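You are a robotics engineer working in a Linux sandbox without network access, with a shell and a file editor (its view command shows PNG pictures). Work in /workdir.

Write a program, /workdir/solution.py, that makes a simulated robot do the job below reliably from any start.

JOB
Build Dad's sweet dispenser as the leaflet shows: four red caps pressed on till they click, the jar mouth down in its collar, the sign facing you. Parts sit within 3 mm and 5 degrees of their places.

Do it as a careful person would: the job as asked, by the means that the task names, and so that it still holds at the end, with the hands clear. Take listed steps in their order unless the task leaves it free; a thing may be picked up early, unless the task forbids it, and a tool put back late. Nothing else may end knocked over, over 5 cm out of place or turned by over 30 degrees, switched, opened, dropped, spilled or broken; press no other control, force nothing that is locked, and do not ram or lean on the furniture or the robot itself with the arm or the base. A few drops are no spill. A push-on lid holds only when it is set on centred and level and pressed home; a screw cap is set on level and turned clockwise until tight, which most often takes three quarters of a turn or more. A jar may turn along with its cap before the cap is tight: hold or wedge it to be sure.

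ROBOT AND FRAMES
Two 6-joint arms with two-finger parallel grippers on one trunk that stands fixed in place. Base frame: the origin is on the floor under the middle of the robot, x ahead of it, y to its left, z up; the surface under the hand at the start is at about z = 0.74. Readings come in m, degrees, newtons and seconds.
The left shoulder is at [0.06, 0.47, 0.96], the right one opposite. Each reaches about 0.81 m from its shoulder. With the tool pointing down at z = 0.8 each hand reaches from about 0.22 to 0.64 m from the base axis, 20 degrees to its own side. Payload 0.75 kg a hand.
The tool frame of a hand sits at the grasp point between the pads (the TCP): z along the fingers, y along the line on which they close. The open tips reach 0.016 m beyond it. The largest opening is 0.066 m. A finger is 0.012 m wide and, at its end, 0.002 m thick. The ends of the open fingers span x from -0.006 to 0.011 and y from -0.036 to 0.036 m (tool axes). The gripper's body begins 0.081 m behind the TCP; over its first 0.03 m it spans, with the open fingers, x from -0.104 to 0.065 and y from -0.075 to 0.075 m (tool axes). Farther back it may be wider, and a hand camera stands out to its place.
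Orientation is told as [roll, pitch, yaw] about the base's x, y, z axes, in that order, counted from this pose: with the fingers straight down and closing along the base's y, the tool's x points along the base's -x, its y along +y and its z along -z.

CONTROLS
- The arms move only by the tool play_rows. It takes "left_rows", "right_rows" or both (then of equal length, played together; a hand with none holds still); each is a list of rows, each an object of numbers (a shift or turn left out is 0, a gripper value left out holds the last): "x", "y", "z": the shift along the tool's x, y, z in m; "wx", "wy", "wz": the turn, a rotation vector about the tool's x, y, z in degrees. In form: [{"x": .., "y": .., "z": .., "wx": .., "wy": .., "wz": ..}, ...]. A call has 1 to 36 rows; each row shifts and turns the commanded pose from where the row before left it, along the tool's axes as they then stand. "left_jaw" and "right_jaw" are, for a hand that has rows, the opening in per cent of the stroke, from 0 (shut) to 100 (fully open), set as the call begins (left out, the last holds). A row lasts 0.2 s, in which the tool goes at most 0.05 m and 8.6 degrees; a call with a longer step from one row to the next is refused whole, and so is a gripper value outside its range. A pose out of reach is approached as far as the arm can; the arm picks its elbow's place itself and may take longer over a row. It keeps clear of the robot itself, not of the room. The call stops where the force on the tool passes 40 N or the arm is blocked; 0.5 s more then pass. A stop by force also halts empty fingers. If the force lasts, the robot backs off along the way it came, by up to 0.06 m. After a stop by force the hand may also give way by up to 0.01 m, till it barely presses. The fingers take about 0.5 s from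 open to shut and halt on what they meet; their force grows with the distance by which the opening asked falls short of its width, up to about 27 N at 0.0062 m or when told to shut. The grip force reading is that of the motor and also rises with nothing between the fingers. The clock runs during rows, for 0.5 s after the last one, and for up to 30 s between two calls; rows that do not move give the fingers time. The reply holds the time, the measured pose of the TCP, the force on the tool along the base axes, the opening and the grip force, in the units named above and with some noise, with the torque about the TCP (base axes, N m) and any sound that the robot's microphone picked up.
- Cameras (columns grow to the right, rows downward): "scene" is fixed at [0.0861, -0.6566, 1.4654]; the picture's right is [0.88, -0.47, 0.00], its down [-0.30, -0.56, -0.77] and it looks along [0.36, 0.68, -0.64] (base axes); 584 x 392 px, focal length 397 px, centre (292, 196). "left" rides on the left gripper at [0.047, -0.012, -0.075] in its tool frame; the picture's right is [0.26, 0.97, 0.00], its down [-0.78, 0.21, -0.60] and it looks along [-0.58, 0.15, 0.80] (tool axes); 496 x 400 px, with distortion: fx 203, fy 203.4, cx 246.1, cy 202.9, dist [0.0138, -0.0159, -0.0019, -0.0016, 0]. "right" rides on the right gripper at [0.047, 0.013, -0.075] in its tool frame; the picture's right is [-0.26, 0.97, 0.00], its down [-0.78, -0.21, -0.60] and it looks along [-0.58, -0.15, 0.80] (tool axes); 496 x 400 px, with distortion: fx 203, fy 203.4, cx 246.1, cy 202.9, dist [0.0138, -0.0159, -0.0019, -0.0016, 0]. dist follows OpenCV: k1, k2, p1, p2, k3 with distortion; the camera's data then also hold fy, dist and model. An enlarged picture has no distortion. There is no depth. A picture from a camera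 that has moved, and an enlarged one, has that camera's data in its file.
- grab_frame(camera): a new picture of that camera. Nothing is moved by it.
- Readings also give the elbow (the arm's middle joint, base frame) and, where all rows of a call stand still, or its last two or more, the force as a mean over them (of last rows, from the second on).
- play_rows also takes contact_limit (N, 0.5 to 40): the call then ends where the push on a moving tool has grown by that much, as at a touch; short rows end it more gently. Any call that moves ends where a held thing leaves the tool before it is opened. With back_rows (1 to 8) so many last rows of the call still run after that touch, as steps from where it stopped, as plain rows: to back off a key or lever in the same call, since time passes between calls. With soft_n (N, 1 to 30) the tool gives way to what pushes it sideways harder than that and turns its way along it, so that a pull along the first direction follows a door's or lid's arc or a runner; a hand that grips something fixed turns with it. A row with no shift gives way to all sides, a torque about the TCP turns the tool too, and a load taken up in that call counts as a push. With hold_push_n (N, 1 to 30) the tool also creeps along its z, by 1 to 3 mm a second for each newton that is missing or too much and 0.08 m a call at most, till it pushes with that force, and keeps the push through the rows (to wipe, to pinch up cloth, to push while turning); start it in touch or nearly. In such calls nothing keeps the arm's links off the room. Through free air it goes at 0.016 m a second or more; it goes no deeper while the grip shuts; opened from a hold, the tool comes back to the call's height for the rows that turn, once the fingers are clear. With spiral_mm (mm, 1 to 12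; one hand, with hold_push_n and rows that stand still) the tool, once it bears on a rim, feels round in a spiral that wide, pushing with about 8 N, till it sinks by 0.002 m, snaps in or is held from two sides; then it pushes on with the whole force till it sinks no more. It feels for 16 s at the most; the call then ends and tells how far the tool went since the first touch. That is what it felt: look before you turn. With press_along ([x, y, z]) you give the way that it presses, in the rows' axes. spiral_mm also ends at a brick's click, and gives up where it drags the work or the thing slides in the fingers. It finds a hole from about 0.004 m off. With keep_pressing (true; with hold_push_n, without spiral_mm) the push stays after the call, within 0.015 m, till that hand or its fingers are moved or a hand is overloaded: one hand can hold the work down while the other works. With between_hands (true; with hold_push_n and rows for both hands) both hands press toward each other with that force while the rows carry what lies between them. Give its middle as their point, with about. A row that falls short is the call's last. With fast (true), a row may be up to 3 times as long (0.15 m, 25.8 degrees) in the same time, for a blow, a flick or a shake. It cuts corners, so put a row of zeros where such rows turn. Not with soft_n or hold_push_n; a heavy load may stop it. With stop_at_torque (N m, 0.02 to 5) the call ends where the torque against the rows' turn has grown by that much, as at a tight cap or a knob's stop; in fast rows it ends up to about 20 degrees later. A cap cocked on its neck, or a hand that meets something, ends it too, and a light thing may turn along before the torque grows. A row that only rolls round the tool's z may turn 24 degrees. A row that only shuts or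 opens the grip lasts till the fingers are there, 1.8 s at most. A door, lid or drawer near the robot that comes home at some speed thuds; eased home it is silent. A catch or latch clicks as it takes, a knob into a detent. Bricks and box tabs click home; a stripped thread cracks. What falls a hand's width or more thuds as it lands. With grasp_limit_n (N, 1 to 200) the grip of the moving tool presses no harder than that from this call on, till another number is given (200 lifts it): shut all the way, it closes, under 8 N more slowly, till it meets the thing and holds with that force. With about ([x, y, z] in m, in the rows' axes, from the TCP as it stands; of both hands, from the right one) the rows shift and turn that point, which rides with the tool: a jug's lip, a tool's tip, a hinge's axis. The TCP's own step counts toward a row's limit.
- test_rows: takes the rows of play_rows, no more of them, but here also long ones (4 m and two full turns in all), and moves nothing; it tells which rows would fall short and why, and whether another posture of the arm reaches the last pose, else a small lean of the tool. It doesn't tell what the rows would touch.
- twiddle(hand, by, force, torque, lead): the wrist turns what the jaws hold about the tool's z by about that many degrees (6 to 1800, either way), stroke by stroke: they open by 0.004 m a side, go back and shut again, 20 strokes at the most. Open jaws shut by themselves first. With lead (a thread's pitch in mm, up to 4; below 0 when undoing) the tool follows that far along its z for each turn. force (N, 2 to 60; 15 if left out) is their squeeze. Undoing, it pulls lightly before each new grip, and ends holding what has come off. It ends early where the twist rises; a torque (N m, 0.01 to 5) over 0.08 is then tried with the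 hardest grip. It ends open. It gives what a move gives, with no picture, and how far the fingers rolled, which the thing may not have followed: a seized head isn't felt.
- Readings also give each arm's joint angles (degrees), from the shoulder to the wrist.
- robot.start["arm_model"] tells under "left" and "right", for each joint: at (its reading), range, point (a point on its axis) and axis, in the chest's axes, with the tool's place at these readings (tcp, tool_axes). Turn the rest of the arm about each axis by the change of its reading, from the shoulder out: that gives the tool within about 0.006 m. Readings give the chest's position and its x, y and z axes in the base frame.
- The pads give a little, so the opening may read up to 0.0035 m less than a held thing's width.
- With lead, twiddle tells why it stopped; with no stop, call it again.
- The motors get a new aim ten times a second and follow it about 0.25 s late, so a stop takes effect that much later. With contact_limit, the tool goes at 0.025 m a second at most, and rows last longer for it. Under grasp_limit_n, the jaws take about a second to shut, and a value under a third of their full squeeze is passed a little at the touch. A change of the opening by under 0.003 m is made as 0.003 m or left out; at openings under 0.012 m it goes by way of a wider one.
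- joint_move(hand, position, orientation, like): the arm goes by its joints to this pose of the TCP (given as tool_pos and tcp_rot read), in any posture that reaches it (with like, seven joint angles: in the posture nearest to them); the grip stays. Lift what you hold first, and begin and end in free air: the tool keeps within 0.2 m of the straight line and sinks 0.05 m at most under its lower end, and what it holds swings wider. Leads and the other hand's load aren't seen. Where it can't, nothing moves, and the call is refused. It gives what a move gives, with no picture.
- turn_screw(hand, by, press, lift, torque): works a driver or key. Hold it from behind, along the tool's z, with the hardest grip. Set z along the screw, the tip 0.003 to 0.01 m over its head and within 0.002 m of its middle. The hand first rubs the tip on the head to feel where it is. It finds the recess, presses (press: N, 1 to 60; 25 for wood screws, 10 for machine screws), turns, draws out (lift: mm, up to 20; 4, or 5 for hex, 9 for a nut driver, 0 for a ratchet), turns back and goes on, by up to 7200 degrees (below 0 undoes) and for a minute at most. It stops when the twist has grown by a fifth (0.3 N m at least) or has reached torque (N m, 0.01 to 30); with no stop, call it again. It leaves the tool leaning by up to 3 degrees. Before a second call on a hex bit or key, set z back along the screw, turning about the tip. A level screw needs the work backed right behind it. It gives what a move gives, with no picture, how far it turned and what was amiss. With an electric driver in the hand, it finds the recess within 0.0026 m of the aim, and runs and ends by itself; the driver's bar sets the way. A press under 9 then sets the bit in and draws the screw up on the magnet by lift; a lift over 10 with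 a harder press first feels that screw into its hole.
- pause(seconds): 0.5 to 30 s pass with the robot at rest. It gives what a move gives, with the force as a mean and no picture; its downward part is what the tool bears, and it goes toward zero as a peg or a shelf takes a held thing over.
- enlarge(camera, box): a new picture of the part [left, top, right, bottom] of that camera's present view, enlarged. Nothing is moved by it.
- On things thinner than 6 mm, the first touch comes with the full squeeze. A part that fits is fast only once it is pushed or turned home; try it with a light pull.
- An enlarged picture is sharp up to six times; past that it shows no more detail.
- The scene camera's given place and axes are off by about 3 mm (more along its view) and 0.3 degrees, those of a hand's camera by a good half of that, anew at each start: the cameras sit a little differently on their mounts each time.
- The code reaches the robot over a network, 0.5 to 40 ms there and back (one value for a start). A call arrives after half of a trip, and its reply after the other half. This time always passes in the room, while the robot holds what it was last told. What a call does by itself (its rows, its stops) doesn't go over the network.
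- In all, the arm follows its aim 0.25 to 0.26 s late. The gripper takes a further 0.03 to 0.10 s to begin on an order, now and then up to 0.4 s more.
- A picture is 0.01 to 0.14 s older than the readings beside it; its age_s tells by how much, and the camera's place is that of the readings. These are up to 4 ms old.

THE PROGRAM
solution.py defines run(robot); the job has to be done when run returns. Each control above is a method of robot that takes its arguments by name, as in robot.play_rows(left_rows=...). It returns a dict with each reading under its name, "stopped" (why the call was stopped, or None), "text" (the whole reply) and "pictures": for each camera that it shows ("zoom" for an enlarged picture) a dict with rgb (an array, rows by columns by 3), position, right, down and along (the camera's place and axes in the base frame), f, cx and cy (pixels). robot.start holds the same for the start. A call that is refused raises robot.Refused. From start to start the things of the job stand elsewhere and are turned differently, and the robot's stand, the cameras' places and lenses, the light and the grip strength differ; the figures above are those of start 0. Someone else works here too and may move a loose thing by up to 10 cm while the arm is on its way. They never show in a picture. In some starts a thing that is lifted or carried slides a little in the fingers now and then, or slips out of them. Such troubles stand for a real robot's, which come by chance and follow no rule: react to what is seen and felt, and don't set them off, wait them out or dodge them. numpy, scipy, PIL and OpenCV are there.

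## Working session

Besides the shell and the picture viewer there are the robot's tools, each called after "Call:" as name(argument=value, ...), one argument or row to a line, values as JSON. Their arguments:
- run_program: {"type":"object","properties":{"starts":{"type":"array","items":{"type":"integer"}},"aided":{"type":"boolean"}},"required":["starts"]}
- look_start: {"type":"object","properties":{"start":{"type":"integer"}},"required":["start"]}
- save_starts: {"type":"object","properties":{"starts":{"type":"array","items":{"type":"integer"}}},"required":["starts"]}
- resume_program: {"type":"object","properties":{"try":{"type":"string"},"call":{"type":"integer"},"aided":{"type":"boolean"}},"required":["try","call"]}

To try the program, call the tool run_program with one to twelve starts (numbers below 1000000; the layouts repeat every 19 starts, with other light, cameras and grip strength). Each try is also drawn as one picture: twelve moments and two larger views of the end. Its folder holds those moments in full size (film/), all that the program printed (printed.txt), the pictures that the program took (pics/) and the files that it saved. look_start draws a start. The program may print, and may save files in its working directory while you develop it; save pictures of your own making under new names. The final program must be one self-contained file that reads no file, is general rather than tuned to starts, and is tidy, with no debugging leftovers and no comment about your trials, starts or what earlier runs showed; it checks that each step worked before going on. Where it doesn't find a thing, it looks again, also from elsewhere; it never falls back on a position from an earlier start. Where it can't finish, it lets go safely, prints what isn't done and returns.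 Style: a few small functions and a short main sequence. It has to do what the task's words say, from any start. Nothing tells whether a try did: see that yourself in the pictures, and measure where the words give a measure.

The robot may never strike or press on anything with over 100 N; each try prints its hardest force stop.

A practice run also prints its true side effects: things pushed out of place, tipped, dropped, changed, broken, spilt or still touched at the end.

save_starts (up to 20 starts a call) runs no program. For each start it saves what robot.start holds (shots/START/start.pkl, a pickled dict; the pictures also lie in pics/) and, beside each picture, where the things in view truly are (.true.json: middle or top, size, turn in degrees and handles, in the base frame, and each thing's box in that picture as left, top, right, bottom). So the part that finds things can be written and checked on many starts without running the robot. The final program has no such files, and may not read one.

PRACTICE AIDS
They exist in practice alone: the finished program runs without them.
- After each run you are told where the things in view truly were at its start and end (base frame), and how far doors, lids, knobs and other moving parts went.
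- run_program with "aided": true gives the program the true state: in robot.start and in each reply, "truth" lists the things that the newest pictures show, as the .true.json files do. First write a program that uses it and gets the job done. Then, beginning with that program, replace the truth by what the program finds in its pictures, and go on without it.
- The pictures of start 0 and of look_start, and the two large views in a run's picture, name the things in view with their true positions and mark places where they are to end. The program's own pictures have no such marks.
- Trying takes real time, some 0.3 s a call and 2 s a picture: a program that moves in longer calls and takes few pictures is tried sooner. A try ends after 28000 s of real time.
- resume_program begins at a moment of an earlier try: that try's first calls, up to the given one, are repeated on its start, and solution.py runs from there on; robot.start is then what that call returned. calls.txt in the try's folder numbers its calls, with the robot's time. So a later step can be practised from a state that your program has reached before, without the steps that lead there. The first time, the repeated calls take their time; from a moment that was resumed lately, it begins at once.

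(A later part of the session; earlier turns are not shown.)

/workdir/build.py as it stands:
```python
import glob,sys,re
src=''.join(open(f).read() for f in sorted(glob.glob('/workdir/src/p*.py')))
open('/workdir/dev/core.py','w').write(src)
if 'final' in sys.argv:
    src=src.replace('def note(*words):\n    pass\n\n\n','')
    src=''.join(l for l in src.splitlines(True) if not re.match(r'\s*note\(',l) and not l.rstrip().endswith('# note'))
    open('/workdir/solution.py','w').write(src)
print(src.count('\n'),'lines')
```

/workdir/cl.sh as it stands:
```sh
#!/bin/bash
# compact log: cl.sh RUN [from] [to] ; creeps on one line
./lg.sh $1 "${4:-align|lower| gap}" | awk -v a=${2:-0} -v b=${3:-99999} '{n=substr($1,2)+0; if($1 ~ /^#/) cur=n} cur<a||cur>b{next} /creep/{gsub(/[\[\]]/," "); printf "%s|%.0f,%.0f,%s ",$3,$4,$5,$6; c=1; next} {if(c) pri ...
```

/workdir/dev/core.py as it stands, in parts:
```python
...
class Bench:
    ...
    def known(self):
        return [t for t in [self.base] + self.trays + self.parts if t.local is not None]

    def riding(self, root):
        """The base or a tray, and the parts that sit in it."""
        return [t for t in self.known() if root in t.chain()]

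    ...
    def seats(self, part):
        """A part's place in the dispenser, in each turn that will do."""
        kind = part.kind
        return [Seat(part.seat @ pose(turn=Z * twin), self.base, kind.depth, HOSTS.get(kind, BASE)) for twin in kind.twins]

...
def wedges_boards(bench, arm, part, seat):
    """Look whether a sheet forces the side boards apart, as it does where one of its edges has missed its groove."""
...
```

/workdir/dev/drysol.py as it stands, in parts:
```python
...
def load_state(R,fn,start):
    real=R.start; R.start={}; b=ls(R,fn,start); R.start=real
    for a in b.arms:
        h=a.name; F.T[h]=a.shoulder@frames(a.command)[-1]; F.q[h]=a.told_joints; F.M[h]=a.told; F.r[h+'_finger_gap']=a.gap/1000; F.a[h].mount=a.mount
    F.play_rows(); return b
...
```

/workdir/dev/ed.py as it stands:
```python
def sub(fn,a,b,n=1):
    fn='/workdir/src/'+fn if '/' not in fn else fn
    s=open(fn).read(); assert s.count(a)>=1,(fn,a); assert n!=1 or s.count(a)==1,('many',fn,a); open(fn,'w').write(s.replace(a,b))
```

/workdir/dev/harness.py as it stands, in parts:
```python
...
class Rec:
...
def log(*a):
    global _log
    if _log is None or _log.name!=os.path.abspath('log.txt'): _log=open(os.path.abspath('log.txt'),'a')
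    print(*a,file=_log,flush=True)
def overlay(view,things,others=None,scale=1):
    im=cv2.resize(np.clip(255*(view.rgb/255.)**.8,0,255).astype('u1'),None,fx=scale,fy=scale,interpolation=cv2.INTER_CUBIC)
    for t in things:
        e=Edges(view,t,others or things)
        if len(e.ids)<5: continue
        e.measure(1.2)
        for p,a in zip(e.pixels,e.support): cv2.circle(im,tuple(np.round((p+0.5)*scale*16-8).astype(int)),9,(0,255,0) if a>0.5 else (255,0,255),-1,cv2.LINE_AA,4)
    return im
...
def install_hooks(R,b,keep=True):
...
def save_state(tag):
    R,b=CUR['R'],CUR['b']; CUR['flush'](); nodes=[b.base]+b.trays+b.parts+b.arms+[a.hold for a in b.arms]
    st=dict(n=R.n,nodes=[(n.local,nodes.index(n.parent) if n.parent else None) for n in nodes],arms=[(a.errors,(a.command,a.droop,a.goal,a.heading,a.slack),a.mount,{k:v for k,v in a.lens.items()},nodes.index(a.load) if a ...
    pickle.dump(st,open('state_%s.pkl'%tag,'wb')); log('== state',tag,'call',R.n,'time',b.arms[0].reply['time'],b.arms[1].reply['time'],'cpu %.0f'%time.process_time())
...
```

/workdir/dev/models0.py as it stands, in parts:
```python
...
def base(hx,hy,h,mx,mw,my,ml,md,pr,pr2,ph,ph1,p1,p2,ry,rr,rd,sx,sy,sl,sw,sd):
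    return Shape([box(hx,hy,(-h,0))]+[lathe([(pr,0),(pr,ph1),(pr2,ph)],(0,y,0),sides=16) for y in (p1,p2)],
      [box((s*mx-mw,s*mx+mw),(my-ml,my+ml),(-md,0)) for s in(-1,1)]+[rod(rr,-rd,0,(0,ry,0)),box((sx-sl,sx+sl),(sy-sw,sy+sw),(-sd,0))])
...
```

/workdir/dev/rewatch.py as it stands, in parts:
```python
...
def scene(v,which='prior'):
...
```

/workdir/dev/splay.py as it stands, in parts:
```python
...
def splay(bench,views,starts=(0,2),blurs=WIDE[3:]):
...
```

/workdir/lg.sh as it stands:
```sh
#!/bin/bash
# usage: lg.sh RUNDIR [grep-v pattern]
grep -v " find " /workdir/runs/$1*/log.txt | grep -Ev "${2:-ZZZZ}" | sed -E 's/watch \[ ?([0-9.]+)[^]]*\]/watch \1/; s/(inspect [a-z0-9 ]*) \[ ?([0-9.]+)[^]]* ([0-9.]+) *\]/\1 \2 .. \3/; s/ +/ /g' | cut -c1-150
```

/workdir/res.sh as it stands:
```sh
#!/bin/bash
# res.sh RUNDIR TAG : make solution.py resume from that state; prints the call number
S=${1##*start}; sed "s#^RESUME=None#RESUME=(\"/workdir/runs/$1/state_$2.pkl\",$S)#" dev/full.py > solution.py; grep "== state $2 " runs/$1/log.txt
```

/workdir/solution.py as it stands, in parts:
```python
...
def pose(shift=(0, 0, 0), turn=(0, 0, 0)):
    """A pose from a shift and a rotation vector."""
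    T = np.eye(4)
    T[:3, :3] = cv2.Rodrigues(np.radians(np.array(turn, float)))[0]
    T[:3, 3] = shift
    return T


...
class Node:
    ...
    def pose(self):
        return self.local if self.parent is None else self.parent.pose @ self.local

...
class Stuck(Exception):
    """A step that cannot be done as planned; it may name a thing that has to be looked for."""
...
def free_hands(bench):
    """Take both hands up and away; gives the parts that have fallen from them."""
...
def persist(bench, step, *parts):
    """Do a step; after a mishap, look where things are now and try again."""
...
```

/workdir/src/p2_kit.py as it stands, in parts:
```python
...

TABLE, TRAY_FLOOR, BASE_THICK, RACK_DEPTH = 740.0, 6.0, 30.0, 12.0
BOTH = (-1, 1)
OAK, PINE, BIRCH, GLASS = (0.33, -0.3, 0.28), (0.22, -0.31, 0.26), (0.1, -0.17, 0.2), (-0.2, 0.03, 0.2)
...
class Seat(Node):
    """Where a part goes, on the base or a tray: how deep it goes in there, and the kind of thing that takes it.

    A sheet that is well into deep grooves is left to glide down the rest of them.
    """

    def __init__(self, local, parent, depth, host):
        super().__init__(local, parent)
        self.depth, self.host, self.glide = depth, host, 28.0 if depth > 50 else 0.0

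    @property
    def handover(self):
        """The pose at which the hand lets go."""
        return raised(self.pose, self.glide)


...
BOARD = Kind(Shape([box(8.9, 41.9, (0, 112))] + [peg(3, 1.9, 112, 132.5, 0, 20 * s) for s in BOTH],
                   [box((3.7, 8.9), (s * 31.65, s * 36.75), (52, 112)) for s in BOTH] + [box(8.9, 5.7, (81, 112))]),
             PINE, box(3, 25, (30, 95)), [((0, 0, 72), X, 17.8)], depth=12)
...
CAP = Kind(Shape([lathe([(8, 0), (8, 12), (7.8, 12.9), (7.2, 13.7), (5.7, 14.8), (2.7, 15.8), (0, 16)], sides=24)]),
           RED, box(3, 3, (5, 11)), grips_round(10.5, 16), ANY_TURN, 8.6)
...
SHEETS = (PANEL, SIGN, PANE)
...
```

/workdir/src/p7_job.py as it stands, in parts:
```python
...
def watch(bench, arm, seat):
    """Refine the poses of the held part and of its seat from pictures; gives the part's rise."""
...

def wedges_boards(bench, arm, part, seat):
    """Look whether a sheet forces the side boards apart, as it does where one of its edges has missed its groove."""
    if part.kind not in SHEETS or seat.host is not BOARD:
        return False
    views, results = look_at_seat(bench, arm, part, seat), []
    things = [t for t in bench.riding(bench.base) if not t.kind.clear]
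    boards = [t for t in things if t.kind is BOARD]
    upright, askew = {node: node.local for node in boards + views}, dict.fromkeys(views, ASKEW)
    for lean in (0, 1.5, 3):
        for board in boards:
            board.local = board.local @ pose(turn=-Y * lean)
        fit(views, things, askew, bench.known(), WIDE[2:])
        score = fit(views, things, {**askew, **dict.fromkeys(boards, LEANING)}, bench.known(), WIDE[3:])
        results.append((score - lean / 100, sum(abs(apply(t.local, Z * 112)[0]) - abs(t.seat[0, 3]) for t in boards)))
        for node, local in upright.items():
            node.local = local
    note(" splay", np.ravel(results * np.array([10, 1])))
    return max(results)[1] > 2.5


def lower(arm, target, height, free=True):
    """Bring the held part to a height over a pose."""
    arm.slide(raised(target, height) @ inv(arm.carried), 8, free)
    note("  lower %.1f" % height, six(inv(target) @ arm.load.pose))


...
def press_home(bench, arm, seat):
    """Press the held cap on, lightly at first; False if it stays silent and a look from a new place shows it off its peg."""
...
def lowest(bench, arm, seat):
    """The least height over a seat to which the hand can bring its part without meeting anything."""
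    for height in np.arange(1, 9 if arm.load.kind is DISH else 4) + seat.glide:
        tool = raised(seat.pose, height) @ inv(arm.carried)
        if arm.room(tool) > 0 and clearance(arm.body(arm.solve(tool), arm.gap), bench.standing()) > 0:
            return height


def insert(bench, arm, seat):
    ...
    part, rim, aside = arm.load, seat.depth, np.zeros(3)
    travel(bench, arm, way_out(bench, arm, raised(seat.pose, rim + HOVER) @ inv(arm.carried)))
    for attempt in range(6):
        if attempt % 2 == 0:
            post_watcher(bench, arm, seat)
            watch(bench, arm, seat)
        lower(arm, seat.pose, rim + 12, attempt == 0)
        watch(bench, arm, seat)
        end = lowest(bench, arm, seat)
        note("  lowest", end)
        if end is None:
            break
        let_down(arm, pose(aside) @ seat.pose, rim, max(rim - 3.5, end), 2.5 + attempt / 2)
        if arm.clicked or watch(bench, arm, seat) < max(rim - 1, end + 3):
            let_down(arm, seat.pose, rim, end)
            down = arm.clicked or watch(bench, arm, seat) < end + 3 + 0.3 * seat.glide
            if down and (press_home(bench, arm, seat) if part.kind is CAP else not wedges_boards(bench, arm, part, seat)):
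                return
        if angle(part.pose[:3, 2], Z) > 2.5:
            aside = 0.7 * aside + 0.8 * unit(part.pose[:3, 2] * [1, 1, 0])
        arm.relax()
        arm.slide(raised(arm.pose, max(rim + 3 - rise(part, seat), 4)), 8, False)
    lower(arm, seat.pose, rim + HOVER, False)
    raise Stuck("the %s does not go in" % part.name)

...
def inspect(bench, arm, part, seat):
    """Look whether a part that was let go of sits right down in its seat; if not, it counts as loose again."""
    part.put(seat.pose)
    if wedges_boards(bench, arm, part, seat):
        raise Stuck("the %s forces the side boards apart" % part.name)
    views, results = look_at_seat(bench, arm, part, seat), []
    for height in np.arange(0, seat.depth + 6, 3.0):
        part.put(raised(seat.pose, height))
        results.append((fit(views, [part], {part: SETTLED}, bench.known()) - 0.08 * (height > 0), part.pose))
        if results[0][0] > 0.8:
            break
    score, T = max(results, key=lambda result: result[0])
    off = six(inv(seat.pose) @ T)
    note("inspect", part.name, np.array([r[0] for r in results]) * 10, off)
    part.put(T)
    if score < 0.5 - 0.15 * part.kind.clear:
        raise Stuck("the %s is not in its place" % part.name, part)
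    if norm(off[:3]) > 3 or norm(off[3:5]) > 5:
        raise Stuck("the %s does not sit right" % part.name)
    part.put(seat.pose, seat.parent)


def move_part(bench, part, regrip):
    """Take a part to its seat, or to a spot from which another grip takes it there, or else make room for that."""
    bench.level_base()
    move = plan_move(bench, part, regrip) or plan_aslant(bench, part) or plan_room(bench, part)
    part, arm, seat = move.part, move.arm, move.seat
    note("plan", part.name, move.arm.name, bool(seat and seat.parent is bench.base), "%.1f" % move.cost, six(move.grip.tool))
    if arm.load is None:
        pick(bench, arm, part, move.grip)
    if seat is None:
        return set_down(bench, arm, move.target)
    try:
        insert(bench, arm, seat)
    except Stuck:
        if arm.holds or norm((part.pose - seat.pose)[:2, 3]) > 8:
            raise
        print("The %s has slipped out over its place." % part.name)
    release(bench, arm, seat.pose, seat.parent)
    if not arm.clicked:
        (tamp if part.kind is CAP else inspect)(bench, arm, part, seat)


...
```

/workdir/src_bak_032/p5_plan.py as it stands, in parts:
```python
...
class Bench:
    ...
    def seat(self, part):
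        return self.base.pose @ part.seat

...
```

```bash
cd /workdir/dev && ../lg.sh 045_start98 'creep' | awk '/plan acrylic/{p=1} /plan cap/{p=0} p' | cut -c1-150 | grep -v align | head -60; cat > t.py <<'EOF'
from splay2 import *
ims=[]
for run,n in (('045_start98',545),('045_start98',551),('043_start82',369)):
    V=[lv('/workdir/runs/'+run+'/v/%03d.pkl'%k) for k in (n-1,n)]; bb=scene(V[0],'post')
    out=[]; core.note=lambda *x:out.append(x); core.look_at_seat=lambda *a:V
    pane=bb.parts[4]; core.wedges_boards(bb,None,pane,bb.seats(pane)[0]); print(out,[t.name for t in bb.riding(bb.base)])
    ims.append(np.vstack([overlay(v,bb.known(),scale=1.3) for v in V]))
cv2.imwrite('/tmp/o.png',np.hstack(ims)[...,::-1])
EOF
python3 t.py
```

```text
#456 plan acrylic pane right True 0.7 [-15.9 0. 56.8 179.3 0. 15.7]
#464 grasp acrylic pane [-2.6 0.6 -0.4 0.1 0.1 -0.1]
#465 gap 2.7 4 [ 0.7 -0.3 -0.1]
#471 in hand [9.1] [-0.4 0.4 0.8 0. 0.9 0. ]
#471 watch 2 9.2 [-0.5 0.4 0.7 0. 0.6 0. ] at [-1.1 15.7 96.5 -0.7 0. 0.3] rise 96.6
#472 lower 72.0 [-3.7 -6.8 71.3 0.1 0. -0.8]
#474 in hand [8.5] [ 0.3 0.2 -1.8 0.1 0.4 -0. ]
#474 watch 2 8.7 [ 0.2 0.2 -2. 0.1 0.1 -0.1] at [-2.5 -6.6 73.1 0.2 -0.1 -0.7] rise 73.1
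#474 lowest 29.0
#486 in hand [9.3] [ 0.5 0. -0.2 0.1 -0.5 0. ]
#486 watch 2 9.5 [ 0.5 0. -0.1 0.1 -0.6 0.1] at [ 0.4 0.3 56.7 2.9 0.7 0.1] rise 57.1
#497 in hand [9.2] [-0. -0. 0.3 -0. 0.1 -0. ]
#497 watch 2 9.1 [ 0. -0. 0.3 -0.1 0.3 -0.1] at [ 0.7 -0.2 28.5 0.2 -0.4 0.3] rise 28.6
#503 inspect acrylic pane [8.9] [ 0.4 -0.5 -0.1 0.3 0.2 -0.4]
== state acrylic_pane call 503 time 1063.4 1123.2 cpu 33
#503 plan back panel right True 2.2 [ 17.6 0. 55.8 -0. -160. -0. ]
#506 look back panel 9.8 [-1.1 0.4 -0.2 -0.3 -0. -0.4]
#512 grasp back panel [ 1.9 -0.1 0.7 -0.1 -0.1 -0.1]
#513 gap 2.7 4 [ 0.2 -0.4 0. ]
#518 in hand [8.6] [-0.8 0.9 -3.3 -0. 0.3 -0.1]
#518 watch 2 8.8 [-1. 0.9 -3.2 -0. -0.2 -0.2] at [ 4.6 12.1 107.2 1.4 -0.5 -0. ] rise 107.5
#519 lower 72.0 [ 2.7 -1.2 68. -0.4 -0.5 -0.4]
#521 in hand [8.8] [ 0.2 -0. -0.1 0.1 0.6 -0.1]
#521 watch 2 8.7 [-0. -0.2 1. 0.1 0.1 -0.2] at [ 1.8 -1.3 67.4 -0.5 -0.3 -0.1] rise 67.5
#521 lowest 29.0
#532 in hand [7.2 6.5 7.1 5.6 6.5 6.2 7. ] [ 0.1 -0. 0.2 0. 0.4 -0. ]
#532 watch 2 8.1 [ 0. -0.1 0.7 -0. -0.2 -0.1] at [-0.3 0.3 55.1 -1. 0.2 -0. ] rise 55.3
#545 in hand [8.7] [-0.2 -0.4 1.8 -0.1 -1. -0. ]
#545 watch 1 8.9 [-0.3 -0.8 4.1 -0.3 -1.2 -0.1] at [ 0.2 -0.8 24.3 0.3 -0.2 -0.3] rise 24.4
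#551 inspect back panel [9.6] [-0.3 -0.2 -1.2 0.2 -0.4 0. ]
== state back_panel call 551 time 1158.4 1232.2 cpu 37
#551 plan top plate right True 2.1 [ 6.4 -1.7 29.3 -20.9 -158.8 -3.7]
#555 look top plate 9.3 [-1.2 -0.2 0.6 0. -0. -0.3]
#559 grasp top plate [-1.7 0.3 -1.5 0.3 -0.2 -0.4]
#560 gap 55.4 57 [-0.1 1.4 0.1]
#566 in hand [7.9 6.5 7.6 7.3 7.2 7.2 7. ] [-1.2 -0.3 1.3 -0.1 -0. 0.3]
#566 watch 2 9.8 [-0.6 0.6 -1.3 -0.6 -0.3 0.4] at [ 2.6 -1.3 35.5 -0. -1.5 -0.7] rise 36.7
#567 lower 32.5 [ 0.2 0.1 32.6 0. -0. -0.1]
#569 in hand [9.6] [-0.1 0.1 0.3 0.2 -0. 0.1]
#569 watch 2 9.7 [ 0.1 0.1 -0.2 0.1 -0.1 0.1] at [-2.2 -0.4 32.7 0.2 -0.3 -0.2] rise 33.1
#569 lowest 1.0
#581 in hand [9.6] [-0.4 -0.2 0.4 -0.6 3.8 0.4]
#581 watch 2 9.7 [-0.2 -0.1 0. -0.6 3.7 0.5] at [-0.9 -0.2 16.7 0.9 2.2 -0.2] rise 19.1
#592 in hand [9.5] [-0. -0. -0.4 -0.2 0.1 -0. ]
#592 watch 2 9.6 [ 0. -0.1 -0. -0.4 -0.1 -0.1] at [-0.8 0.7 1.2 -0.2 1.9 0.1] rise 2.8
#598 inspect top plate [9.7] [-0.4 0.3 -0.5 0.1 -0.2 0.1]
== state top_plate call 598 time 1274.1 1322.5 cpu 42
[(' splay', array([ 7.89,  1.4 ,  8.52,  5.35,  5.83, 10.85]))] ['base', 'chute', 'right side board', 'left side board', 'drum', 'acrylic pane']
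[(' splay', array([ 7.54,  1.48,  8.65,  5.4 ,  6.15, 11.3 ]))] ['base', 'chute', 'right side board', 'left side board', 'drum', 'acrylic pane', 'back panel']
[(' splay', array([8.98, 3.29, 8.86, 3.59, 5.83, 8.87]))] ['base', 'chute', 'right side board', 'left side board', 'drum', 'acrylic pane']
```

View /tmp/o.png

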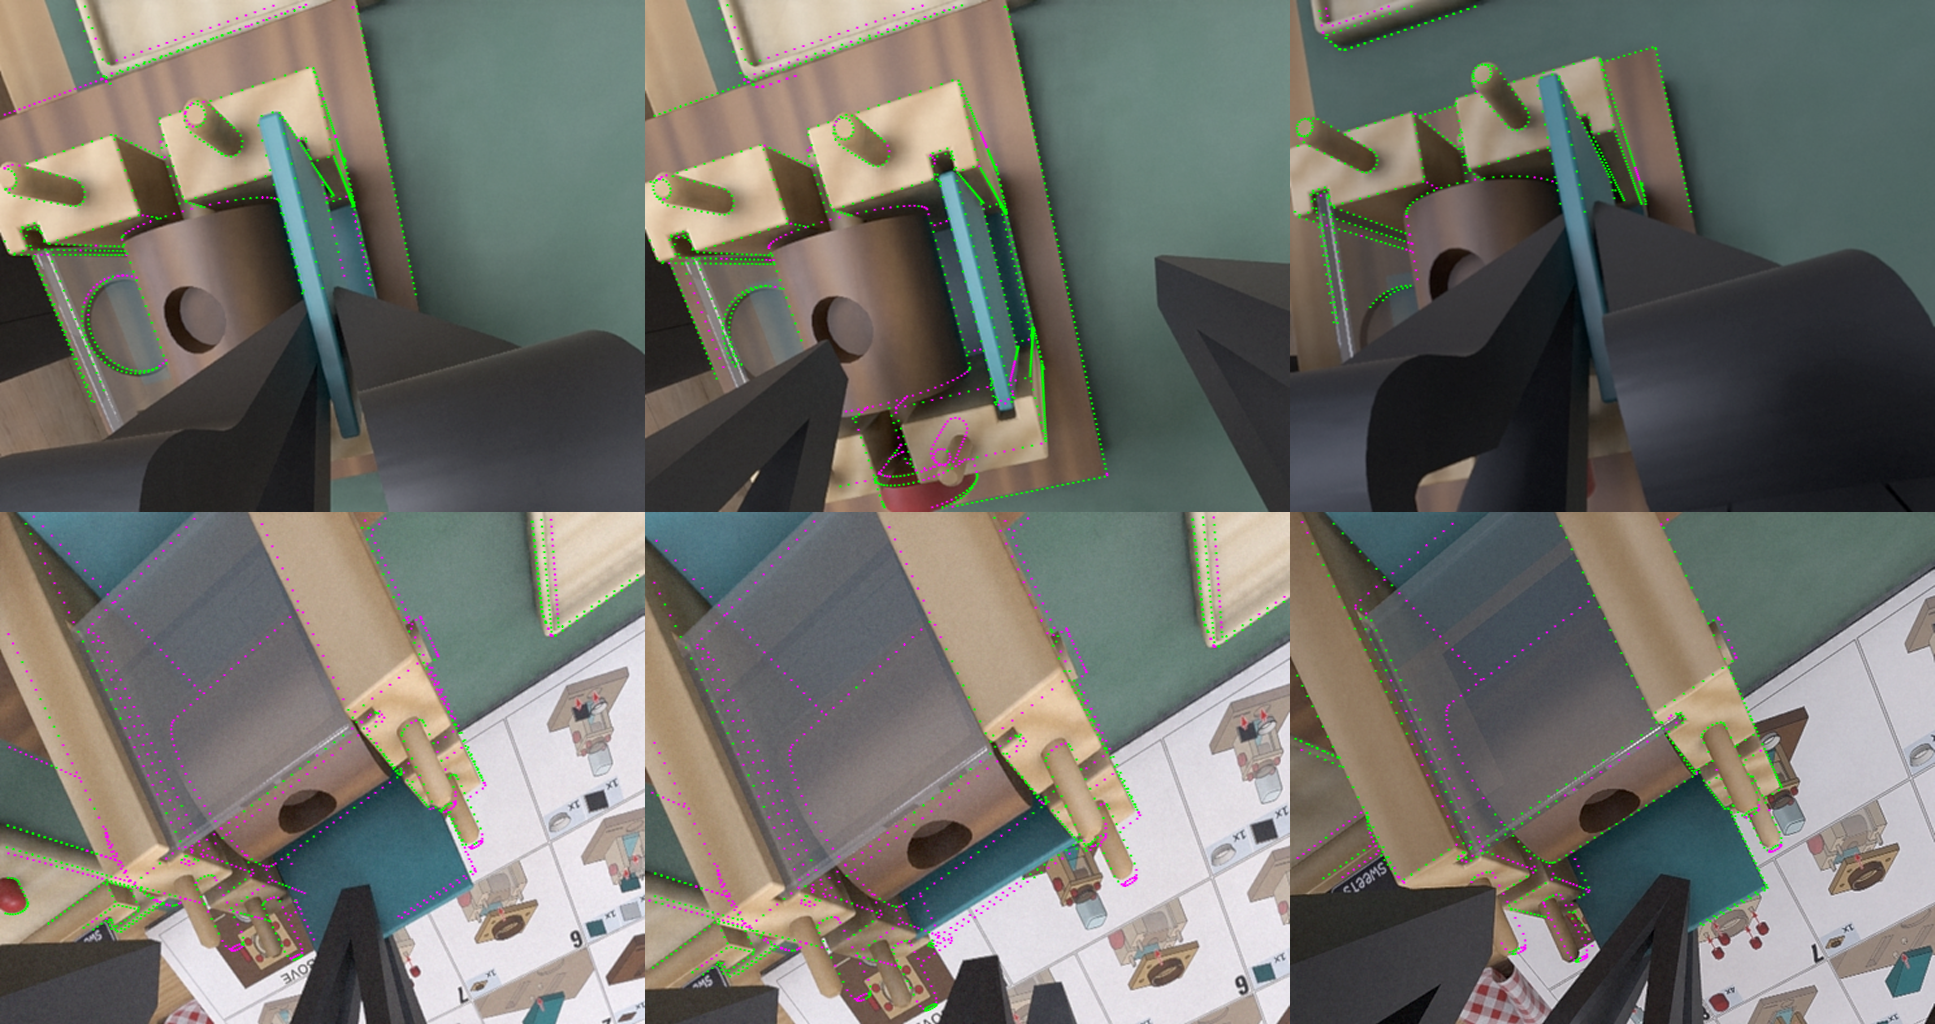

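```bash
cd /workdir/dev && cat > t.py <<'EOF'
from splay2 import *
ims=[]
run='045_start98'
for n in (503,518,521,532,545,551,566,569,581,592,598):
    V=[lv('/workdir/runs/'+run+'/v/%03d.pkl'%k) for k in (n-1,n)]; bb=scene(V[0],'post')
    out=[]; core.note=lambda *x:out.append(x); core.look_at_seat=lambda *a:V
    pane=bb.parts[4]; core.wedges_boards(bb,None,pane,bb.seats(pane)[0]); print(n,out[0][1])
    if n in(521,532,551,569): ims.append(np.vstack([cv2.resize(np.clip(255*(v.rgb/255.)**.8,0,255).astype('u1'),None,fx=1,fy=1) for v in V]))
cv2.imwrite('/tmp/o.png',np.hstack(ims)[...,::-1])
EOF
python3 t.py; ../cl.sh 045_start98 519 551 | cut -c1-260
```

```text
503 [ 9.07 -0.12  8.04  1.34  5.96 10.68]
518 [ 9.25 -0.23  8.9   1.11  6.26  7.88]
521 [ 9.04 -0.36  8.87  0.66  5.58  9.3 ]
532 [9.07 2.26 8.84 3.13 6.41 8.06]
545 [ 7.89  1.4   8.52  5.35  5.83 10.85]
551 [ 7.54  1.48  8.65  5.4   6.15 11.3 ]
566 [7.38 1.74 8.44 6.66 8.23 8.57]
569 [ 7.09 -0.6   8.37  6.81  7.87  8.91]
581 [ 8.33 -0.62  8.5   0.5   4.85  9.43]
592 [ 8.48 -0.02  8.21  2.61  5.61 10.96]
598 [ 9.28  0.24  9.05  0.53  6.97 10.78]../cl.sh: line 3: ./lg.sh: No such file or directory
```

View /tmp/o.png

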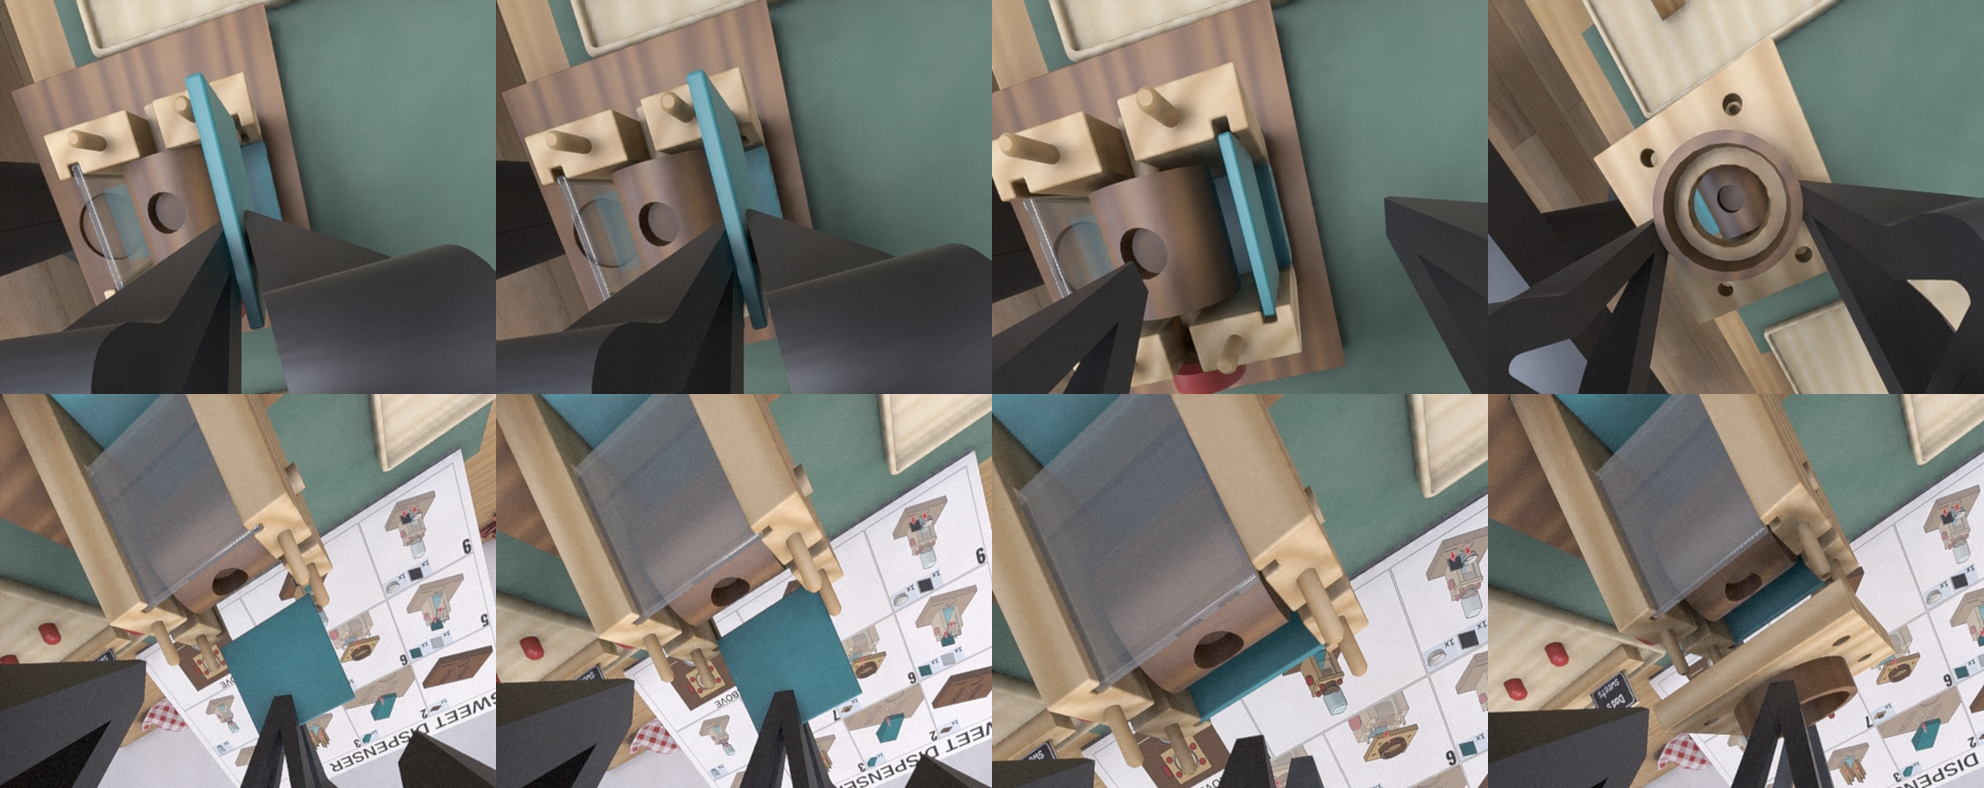

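```bash
cd /workdir/dev && python3 - <<'EOF'
from ed import sub
sub('p7_job.py','''def wedges_boards(bench, arm, part, seat):
    """Look whether a sheet forces the side boards apart, as it does where one of its edges has missed its groove."""
    if part.kind not in SHEETS or seat.host is not BOARD:
        return False
''','''def splay(bench, arm, part, seat):
    """Look by how much the tops of the boards are too far apart for a sheet; an edge beside its groove adds to that."""
    if part.kind not in SHEETS or seat.host is not BOARD:
        return 0.0
''')
sub('p7_job.py','''    return max(results)[1] > 2.5
''','''    return max(results)[1]
''')
sub('p7_job.py','''            if down and (press_home(bench, arm, seat) if part.kind is CAP else not wedges_boards(bench, arm, part, seat)):''',
'''            if down and splay(bench, arm, part, seat) < seat.most_splay and (part.kind is not CAP or press_home(bench, arm, seat)):''')
sub('p7_job.py','''        end = lowest(bench, arm, seat)
''','''        end, seat.most_splay = lowest(bench, arm, seat), splay(bench, arm, part, seat) + WEDGED
''')
sub('p7_job.py','''    if wedges_boards(bench, arm, part, seat):''','''    if splay(bench, arm, part, seat) > seat.most_splay:''')
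sub('p2_kit.py','''        self.depth, self.host, self.glide = depth, host, 28.0 if depth > 50 else 0.0
''','''        self.depth, self.host, self.glide, self.most_splay = depth, host, 28.0 if depth > 50 else 0.0, WEDGED
''')
sub('p2_kit.py','''    A sheet that is well into deep grooves is left to glide down the rest of them.
''','''    A sheet that is well into deep grooves is left to glide down the rest of them, unless it splays the boards.
''')
sub('p2_kit.py','''TABLE, TRAY_FLOOR, BASE_THICK, RACK_DEPTH = 740.0, 6.0, 30.0, 12.0
''','''TABLE, TRAY_FLOOR, BASE_THICK, RACK_DEPTH, WEDGED = 740.0, 6.0, 30.0, 12.0, 2.8
''')
EOF
cd .. && python3 build.py && sed -n '/^def splay/,/^def lower/p;/^def insert/,/^def set_down/p' src/p7_job.py; cat dev/drysol.py | head -20
```

```text
1958 lines
def splay(bench, arm, part, seat):
    """Look by how much the tops of the boards are too far apart for a sheet; an edge beside its groove adds to that."""
    if part.kind not in SHEETS or seat.host is not BOARD:
        return 0.0
    views, results = look_at_seat(bench, arm, part, seat), []
    things = [t for t in bench.riding(bench.base) if not t.kind.clear]
    boards = [t for t in things if t.kind is BOARD]
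    upright, askew = {node: node.local for node in boards + views}, dict.fromkeys(views, ASKEW)
    for lean in (0, 1.5, 3):
        for board in boards:
            board.local = board.local @ pose(turn=-Y * lean)
        fit(views, things, askew, bench.known(), WIDE[2:])
        score = fit(views, things, {**askew, **dict.fromkeys(boards, LEANING)}, bench.known(), WIDE[3:])
        results.append((score - lean / 100, sum(abs(apply(t.local, Z * 112)[0]) - abs(t.seat[0, 3]) for t in boards)))
        for node, local in upright.items():
            node.local = local
    note(" splay", np.ravel(results * np.array([10, 1])))
    return max(results)[1]


def lower(arm, target, height, free=True):
def insert(bench, arm, seat):
    """Line the held part up over a seat and let it in; a cap is pressed on.

    Where it stays on the rim it is lifted and tried again, a little further to the side to which it has tipped.
    """
    part, rim, aside = arm.load, seat.depth, np.zeros(3)
    travel(bench, arm, way_out(bench, arm, raised(seat.pose, rim + HOVER) @ inv(arm.carried)))
    for attempt in range(6):
        if attempt % 2 == 0:
            post_watcher(bench, arm, seat)
            watch(bench, arm, seat)
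        lower(arm, seat.pose, rim + 12, attempt == 0)
        watch(bench, arm, seat)
        end, seat.most_splay = lowest(bench, arm, seat), splay(bench, arm, part, seat) + WEDGED
        note("  lowest", end)
        if end is None:
            break
        let_down(arm, pose(aside) @ seat.pose, rim, max(rim - 3.5, end), 2.5 + attempt / 2)
        if arm.clicked or watch(bench, arm, seat) < max(rim - 1, end + 3):
            let_down(arm, seat.pose, rim, end)
            down = arm.clicked or watch(bench, arm, seat) < end + 3 + 0.3 * seat.glide
            if down and splay(bench, arm, part, seat) < seat.most_splay and (part.kind is not CAP or press_home(bench, arm, seat)):
                return
        if angle(part.pose[:3, 2], Z) > 2.5:
            aside = 0.7 * aside + 0.8 * unit(part.pose[:3, 2] * [1, 1, 0])
        arm.relax()
        arm.slide(raised(arm.pose, max(rim + 3 - rise(part, seat), 4)), 8, False)
    lower(arm, seat.pose, rim + HOVER, False)
    raise Stuck("the %s does not go in" % part.name)


def set_down(bench, arm, target):
# runs solution.py's run() on the fake robot with vision stubbed, to catch crashes before using the simulator
import sys,os; sys.path.insert(0,'/workdir/dev'); sys.path.insert(0,'/workdir'); os.makedirs('/tmp/dry',exist_ok=True); os.chdir('/tmp/dry'); open('log.txt','w'); open('moves.txt','w')
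from dry import *
import harness
F=Fake(1); F.r['text']=''; F.w=10
ls=harness.load_state
def load_state(R,fn,start):
    real=R.start; R.start={}; b=ls(R,fn,start); R.start=real
    for a in b.arms:
        h=a.name; F.T[h]=a.shoulder@frames(a.command)[-1]; F.q[h]=a.told_joints; F.M[h]=a.told; F.r[h+'_finger_gap']=a.gap/1000; F.a[h].mount=a.mount
    F.play_rows(); return b
harness.load_state=load_state
g0=core.grasp
def grasp(bench,arm,thing,grip,gap): F.w=grip.width; return g0(bench,arm,thing,grip,gap)
core.grasp=grasp; pr=F.play_rows
def play(**k):
    for h in('left','right'):
        if k.get(h+'_jaw')==0: F.r[h+'_finger_gap']=F.w/1000; del k[h+'_jaw']
    return pr(**k)
F.play_rows=play
```

```bash
cd /workdir/dev && python3 - <<'EOF'
from ed import sub
sub('p7_job.py','''        watch(bench, arm, seat)
        end, seat.most_splay = lowest(bench, arm, seat), splay(bench, arm, part, seat) + WEDGED
''','''        seat.most_splay = splay(bench, arm, part, seat) + WEDGED
        watch(bench, arm, seat)
        end = lowest(bench, arm, seat)
''')
EOF
cat > expwedge.py <<'EOF'
import sys; sys.path.insert(0,'/workdir/dev')
from harness import *
RESUME=None
def run(robot):
    R=Rec(robot); keep={n:getattr(core,n) for n in ('let_down','splay','plan_move','insert','span')}
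    try:
        b=load_state(R,*RESUME); install_hooks(R,b); st=dict(left=0,stage=0,blind=0)
        def off(target,tilt,dx,yaw):
            B=b.base.pose[:3,:3]; edge=target[:3,3]+B@(29.5*X)
            return pose(B@(dx*X))@pose(edge,B@(Z*yaw))@pose(-edge)@pose(target[:3,3],B@(Y*tilt))@pose(-target[:3,3])@target
        def let_down(arm,target,rim,end,widest=3.0):
            if rim<50 or not st['left']: return keep['let_down'](arm,target,rim,end,widest)
            if end>50:
                log('INJECT'); lower(arm,off(target,7,0,0),70,False); keep['let_down'](arm,off(target,7,0,0),63.6,60.8,2.5)
                for T,h in ((off(target,7,6,0),60.5),(off(target,7,6,-4.5),60.5),(off(target,0,6,-4.5),56),(off(target,0,2,-4.5),53)): lower(arm,T,h,False)
            else:
                keep['let_down'](arm,off(target,0,0,-4.5),rim,end,0.0); st['left']-=1; st['blind']=st['left']==0
        def splay(*a):
            s=keep['splay'](*a)
            if st['blind']: st['blind']=0; log('BLIND'); return 0
            return s
        core.let_down,core.splay=let_down,splay
        for p in b.parts[4:6]:
            st['left']=2; persist(b,install,p); save_state(p.name.replace(' ','_'))
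        def insert(bench,arm,seat):
            core.insert=keep['insert']; raise Stuck('injected')
        def plan_move(bench,part,*a,**k):
            if any(x.load is part for x in b.arms) and not st['stage']:
                st['stage']=1; core.span=lambda r,s:np.array([20.,-20.,30.,-30.]) if r==90 else keep['span'](r,s); return None
            return keep['plan_move'](bench,part,*a,**k)
        core.insert,core.plan_move=insert,plan_move
        persist(b,install,b.parts[6]); free_hands(b); log('DONE')
    except Exception: log(traceback.format_exc()); print(traceback.format_exc()[-120:])
    for n,f in keep.items(): setattr(core,n,f)
    CUR['flush']()
EOF
cd .. && python3 build.py && ./res.sh 044_start108 drum && python3 dev/drysol.py | tail -3; sed "s#^RESUME=None#RESUME=(\"/workdir/runs/044_start108/state_drum.pkl\",108)#" dev/expwedge.py > solution.py; python3 dev/drysol.py | tail; tail -30 /tmp/dry/log.txt | cut -c1-150
```

```text
1959 lines
== state drum call 263 time 546.1 474.1 cpu 52
Mishap: the cap 1 does not go in
Stopped: the cap 1 does not go in
Not in place: cap 1, cap 2, cap 3, cap 4, jar, dish, sign
#461   creep -1.5 [-0.   0.   1.   0.2  0.2 -0. ]
#463   align [9.] [0. 0. 0. 0. 0. 0.]
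#463   align [9.] [0. 0. 0. 0. 0. 0.]
#463   in hand [9.] [0. 0. 0. 0. 0. 0.]
#463  watch 2 9.0 [0. 0. 0. 0. 0. 0.] at [-0.   0.   1.   0.2  0.2 -0. ] rise 1.3
#469   align [9.] [0. 0. 0. 0. 0. 0.]
#469   align [9.] [0. 0. 0. 0. 0. 0.]
#469 inspect top plate [9.] [0. 0. 0. 0. 0. 0.]
DONE
Mishap: injected
#443   creep 22.1 [-0.  -0.  22.1  0.4  0.5 -0. ]
#444   creep 21.3 [ 0.   0.  21.3  0.5  0.6 -0. ]
#445   creep 20.5 [ 0.  -0.  20.5  0.5  0.6  0. ]
#446   creep 19.6 [-0.   0.1 19.6  0.6  0.7  0. ]
#447   creep 18.8 [ 0.  -0.  18.9  0.6  0.7  0. ]
#448   creep 18.0 [-0.  -0.  18.1  0.6  0.7  0. ]
#449   creep 17.2 [ 0.   0.  17.4  0.7  0.8 -0. ]
#450   creep 16.0 [ 0.6 -0.8 16.   0.3  0.5 -0. ]
#452   align [9.] [0. 0. 0. 0. 0. 0.]
#452   align [9.] [0. 0. 0. 0. 0. 0.]
#452   in hand [9.] [0. 0. 0. 0. 0. 0.]
#452  watch 2 9.0 [0. 0. 0. 0. 0. 0.] at [ 0.6 -0.8 16.   0.3  0.5 -0. ] rise 16.6
#452   creep 16.0 [ 0.6 -0.8 16.   0.3  0.5 -0. ]
#453   creep 12.1 [ 0.2 -0.2 12.1  0.2  0.3  0. ]
#454   creep 7.1 [ 0.2 -0.2  9.3 -0.  -0.  -0. ]
#455   creep 4.1 [ 0.2 -0.   6.6 -0.1 -0.   0. ]
#456   creep 2.5 [-0.   0.   5.  -0.   0.1  0.1]
#457   creep 1.7 [-0.   0.   4.2  0.   0.1  0. ]
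#458   creep 0.9 [-0.  -0.   3.4  0.1  0.1  0. ]
#459   creep 0.1 [-0.   0.   2.5  0.1  0.2 -0. ]
#460   creep -0.7 [ 0.1  0.   1.9  0.2  0.2 -0. ]
#461   creep -1.5 [-0.   0.   1.   0.2  0.2 -0. ]
#463   align [9.] [0. 0. 0. 0. 0. 0.]
#463   align [9.] [0. 0. 0. 0. 0. 0.]
#463   in hand [9.] [0. 0. 0. 0. 0. 0.]
#463  watch 2 9.0 [0. 0. 0. 0. 0. 0.] at [-0.   0.   1.   0.2  0.2 -0. ] rise 1.3
#469   align [9.] [0. 0. 0. 0. 0. 0.]
#469   align [9.] [0. 0. 0. 0. 0. 0.]
#469 inspect top plate [9.] [0. 0. 0. 0. 0. 0.]
DONE
```

Call:
resume_program(
  try="044_start108",
  call=263,
)

```text
start 108: the program ran to its end; ended at 1726 s after 631 calls; force stops 0; side effects: none; picture: runs/057_start108/film.png
truly, at the start (base frame, m): oak dispenser base middle [0.519, 0.018, 0.759], turned -76.0 degrees; sweet chute middle [0.546, 0.23, 0.765], turned -90.0 degrees; grooved side board middle [0.546, 0.345, 0.816], turned -90.0 degrees; grooved side board middle [0.545, 0.415, 0.816], turned -90.0 degrees; dosing drum middle [0.4, 0.262, 0.773], turned -90.0 degrees; dispenser panel middle [0.58, -0.27, 0.78], turned -90.0 degrees; acrylic pane middle [0.58, -0.362, 0.78], turned -90.0 degrees; collared top plate middle [0.425, -0.217, 0.759], turned -136.0 degrees; upturned glass jar middle [0.358, -0.377, 0.793], turned -109.0 degrees; sweet dish middle [0.434, 0.393, 0.755], turned 18.0 degrees; chalkboard sign middle [0.58, -0.178, 0.773], turned -90.0 degrees; dowel cap middle [0.51, -0.162, 0.754], turned -90.0 degrees; dowel cap middle [0.435, -0.367, 0.754], turned 148.0 degrees; dowel cap middle [0.51, -0.222, 0.754], turned -90.0 degrees; dowel cap middle [0.478, -0.338, 0.754], turned -23.0 degrees; fittings tray middle [0.475, -0.27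, 0.751], turned -90.0 degrees
truly, at the end (base frame, m): oak dispenser base middle [0.37, 0.015, 0.759], turned -89.0 degrees; sweet chute middle [0.395, 0.015, 0.789], turned -89.0 degrees; grooved side board middle [0.395, -0.019, 0.824], turned 91.0 degrees; grooved side board middle [0.394, 0.049, 0.824], turned -89.0 degrees; dosing drum middle [0.395, 0.007, 0.844], turned -89.0 degrees; acrylic pane middle [0.361, 0.015, 0.84], turned 91.0 degrees; collared top plate middle [0.395, 0.016, 0.883], turned -89.0 degrees; upturned glass jar middle [0.353, -0.376, 0.793], turned -109.0 degrees; sweet dish middle [0.435, 0.393, 0.755], turned 18.0 degrees; chalkboard sign middle [0.571, -0.176, 0.773], turned -90.0 degrees; dowel cap middle [0.504, -0.16, 0.754], turned -90.0 degrees; dowel cap middle [0.43, -0.366, 0.754], turned 148.0 degrees; dowel cap middle [0.505, -0.22, 0.754], turned -90.0 degrees; dowel cap middle [0.473, -0.336, 0.754], turned -23.0 degrees; woodwork tray middle [0.477, 0.314, 0.759], turned -89.0 degrees
Mishap: the acrylic pane forces the side boards apart
Mishap: the base is not where it was
Mishap: the back panel is not in its place
Mishap: the back panel is not where it was
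Mishap: the base is not where it was
Mishap: injected
```

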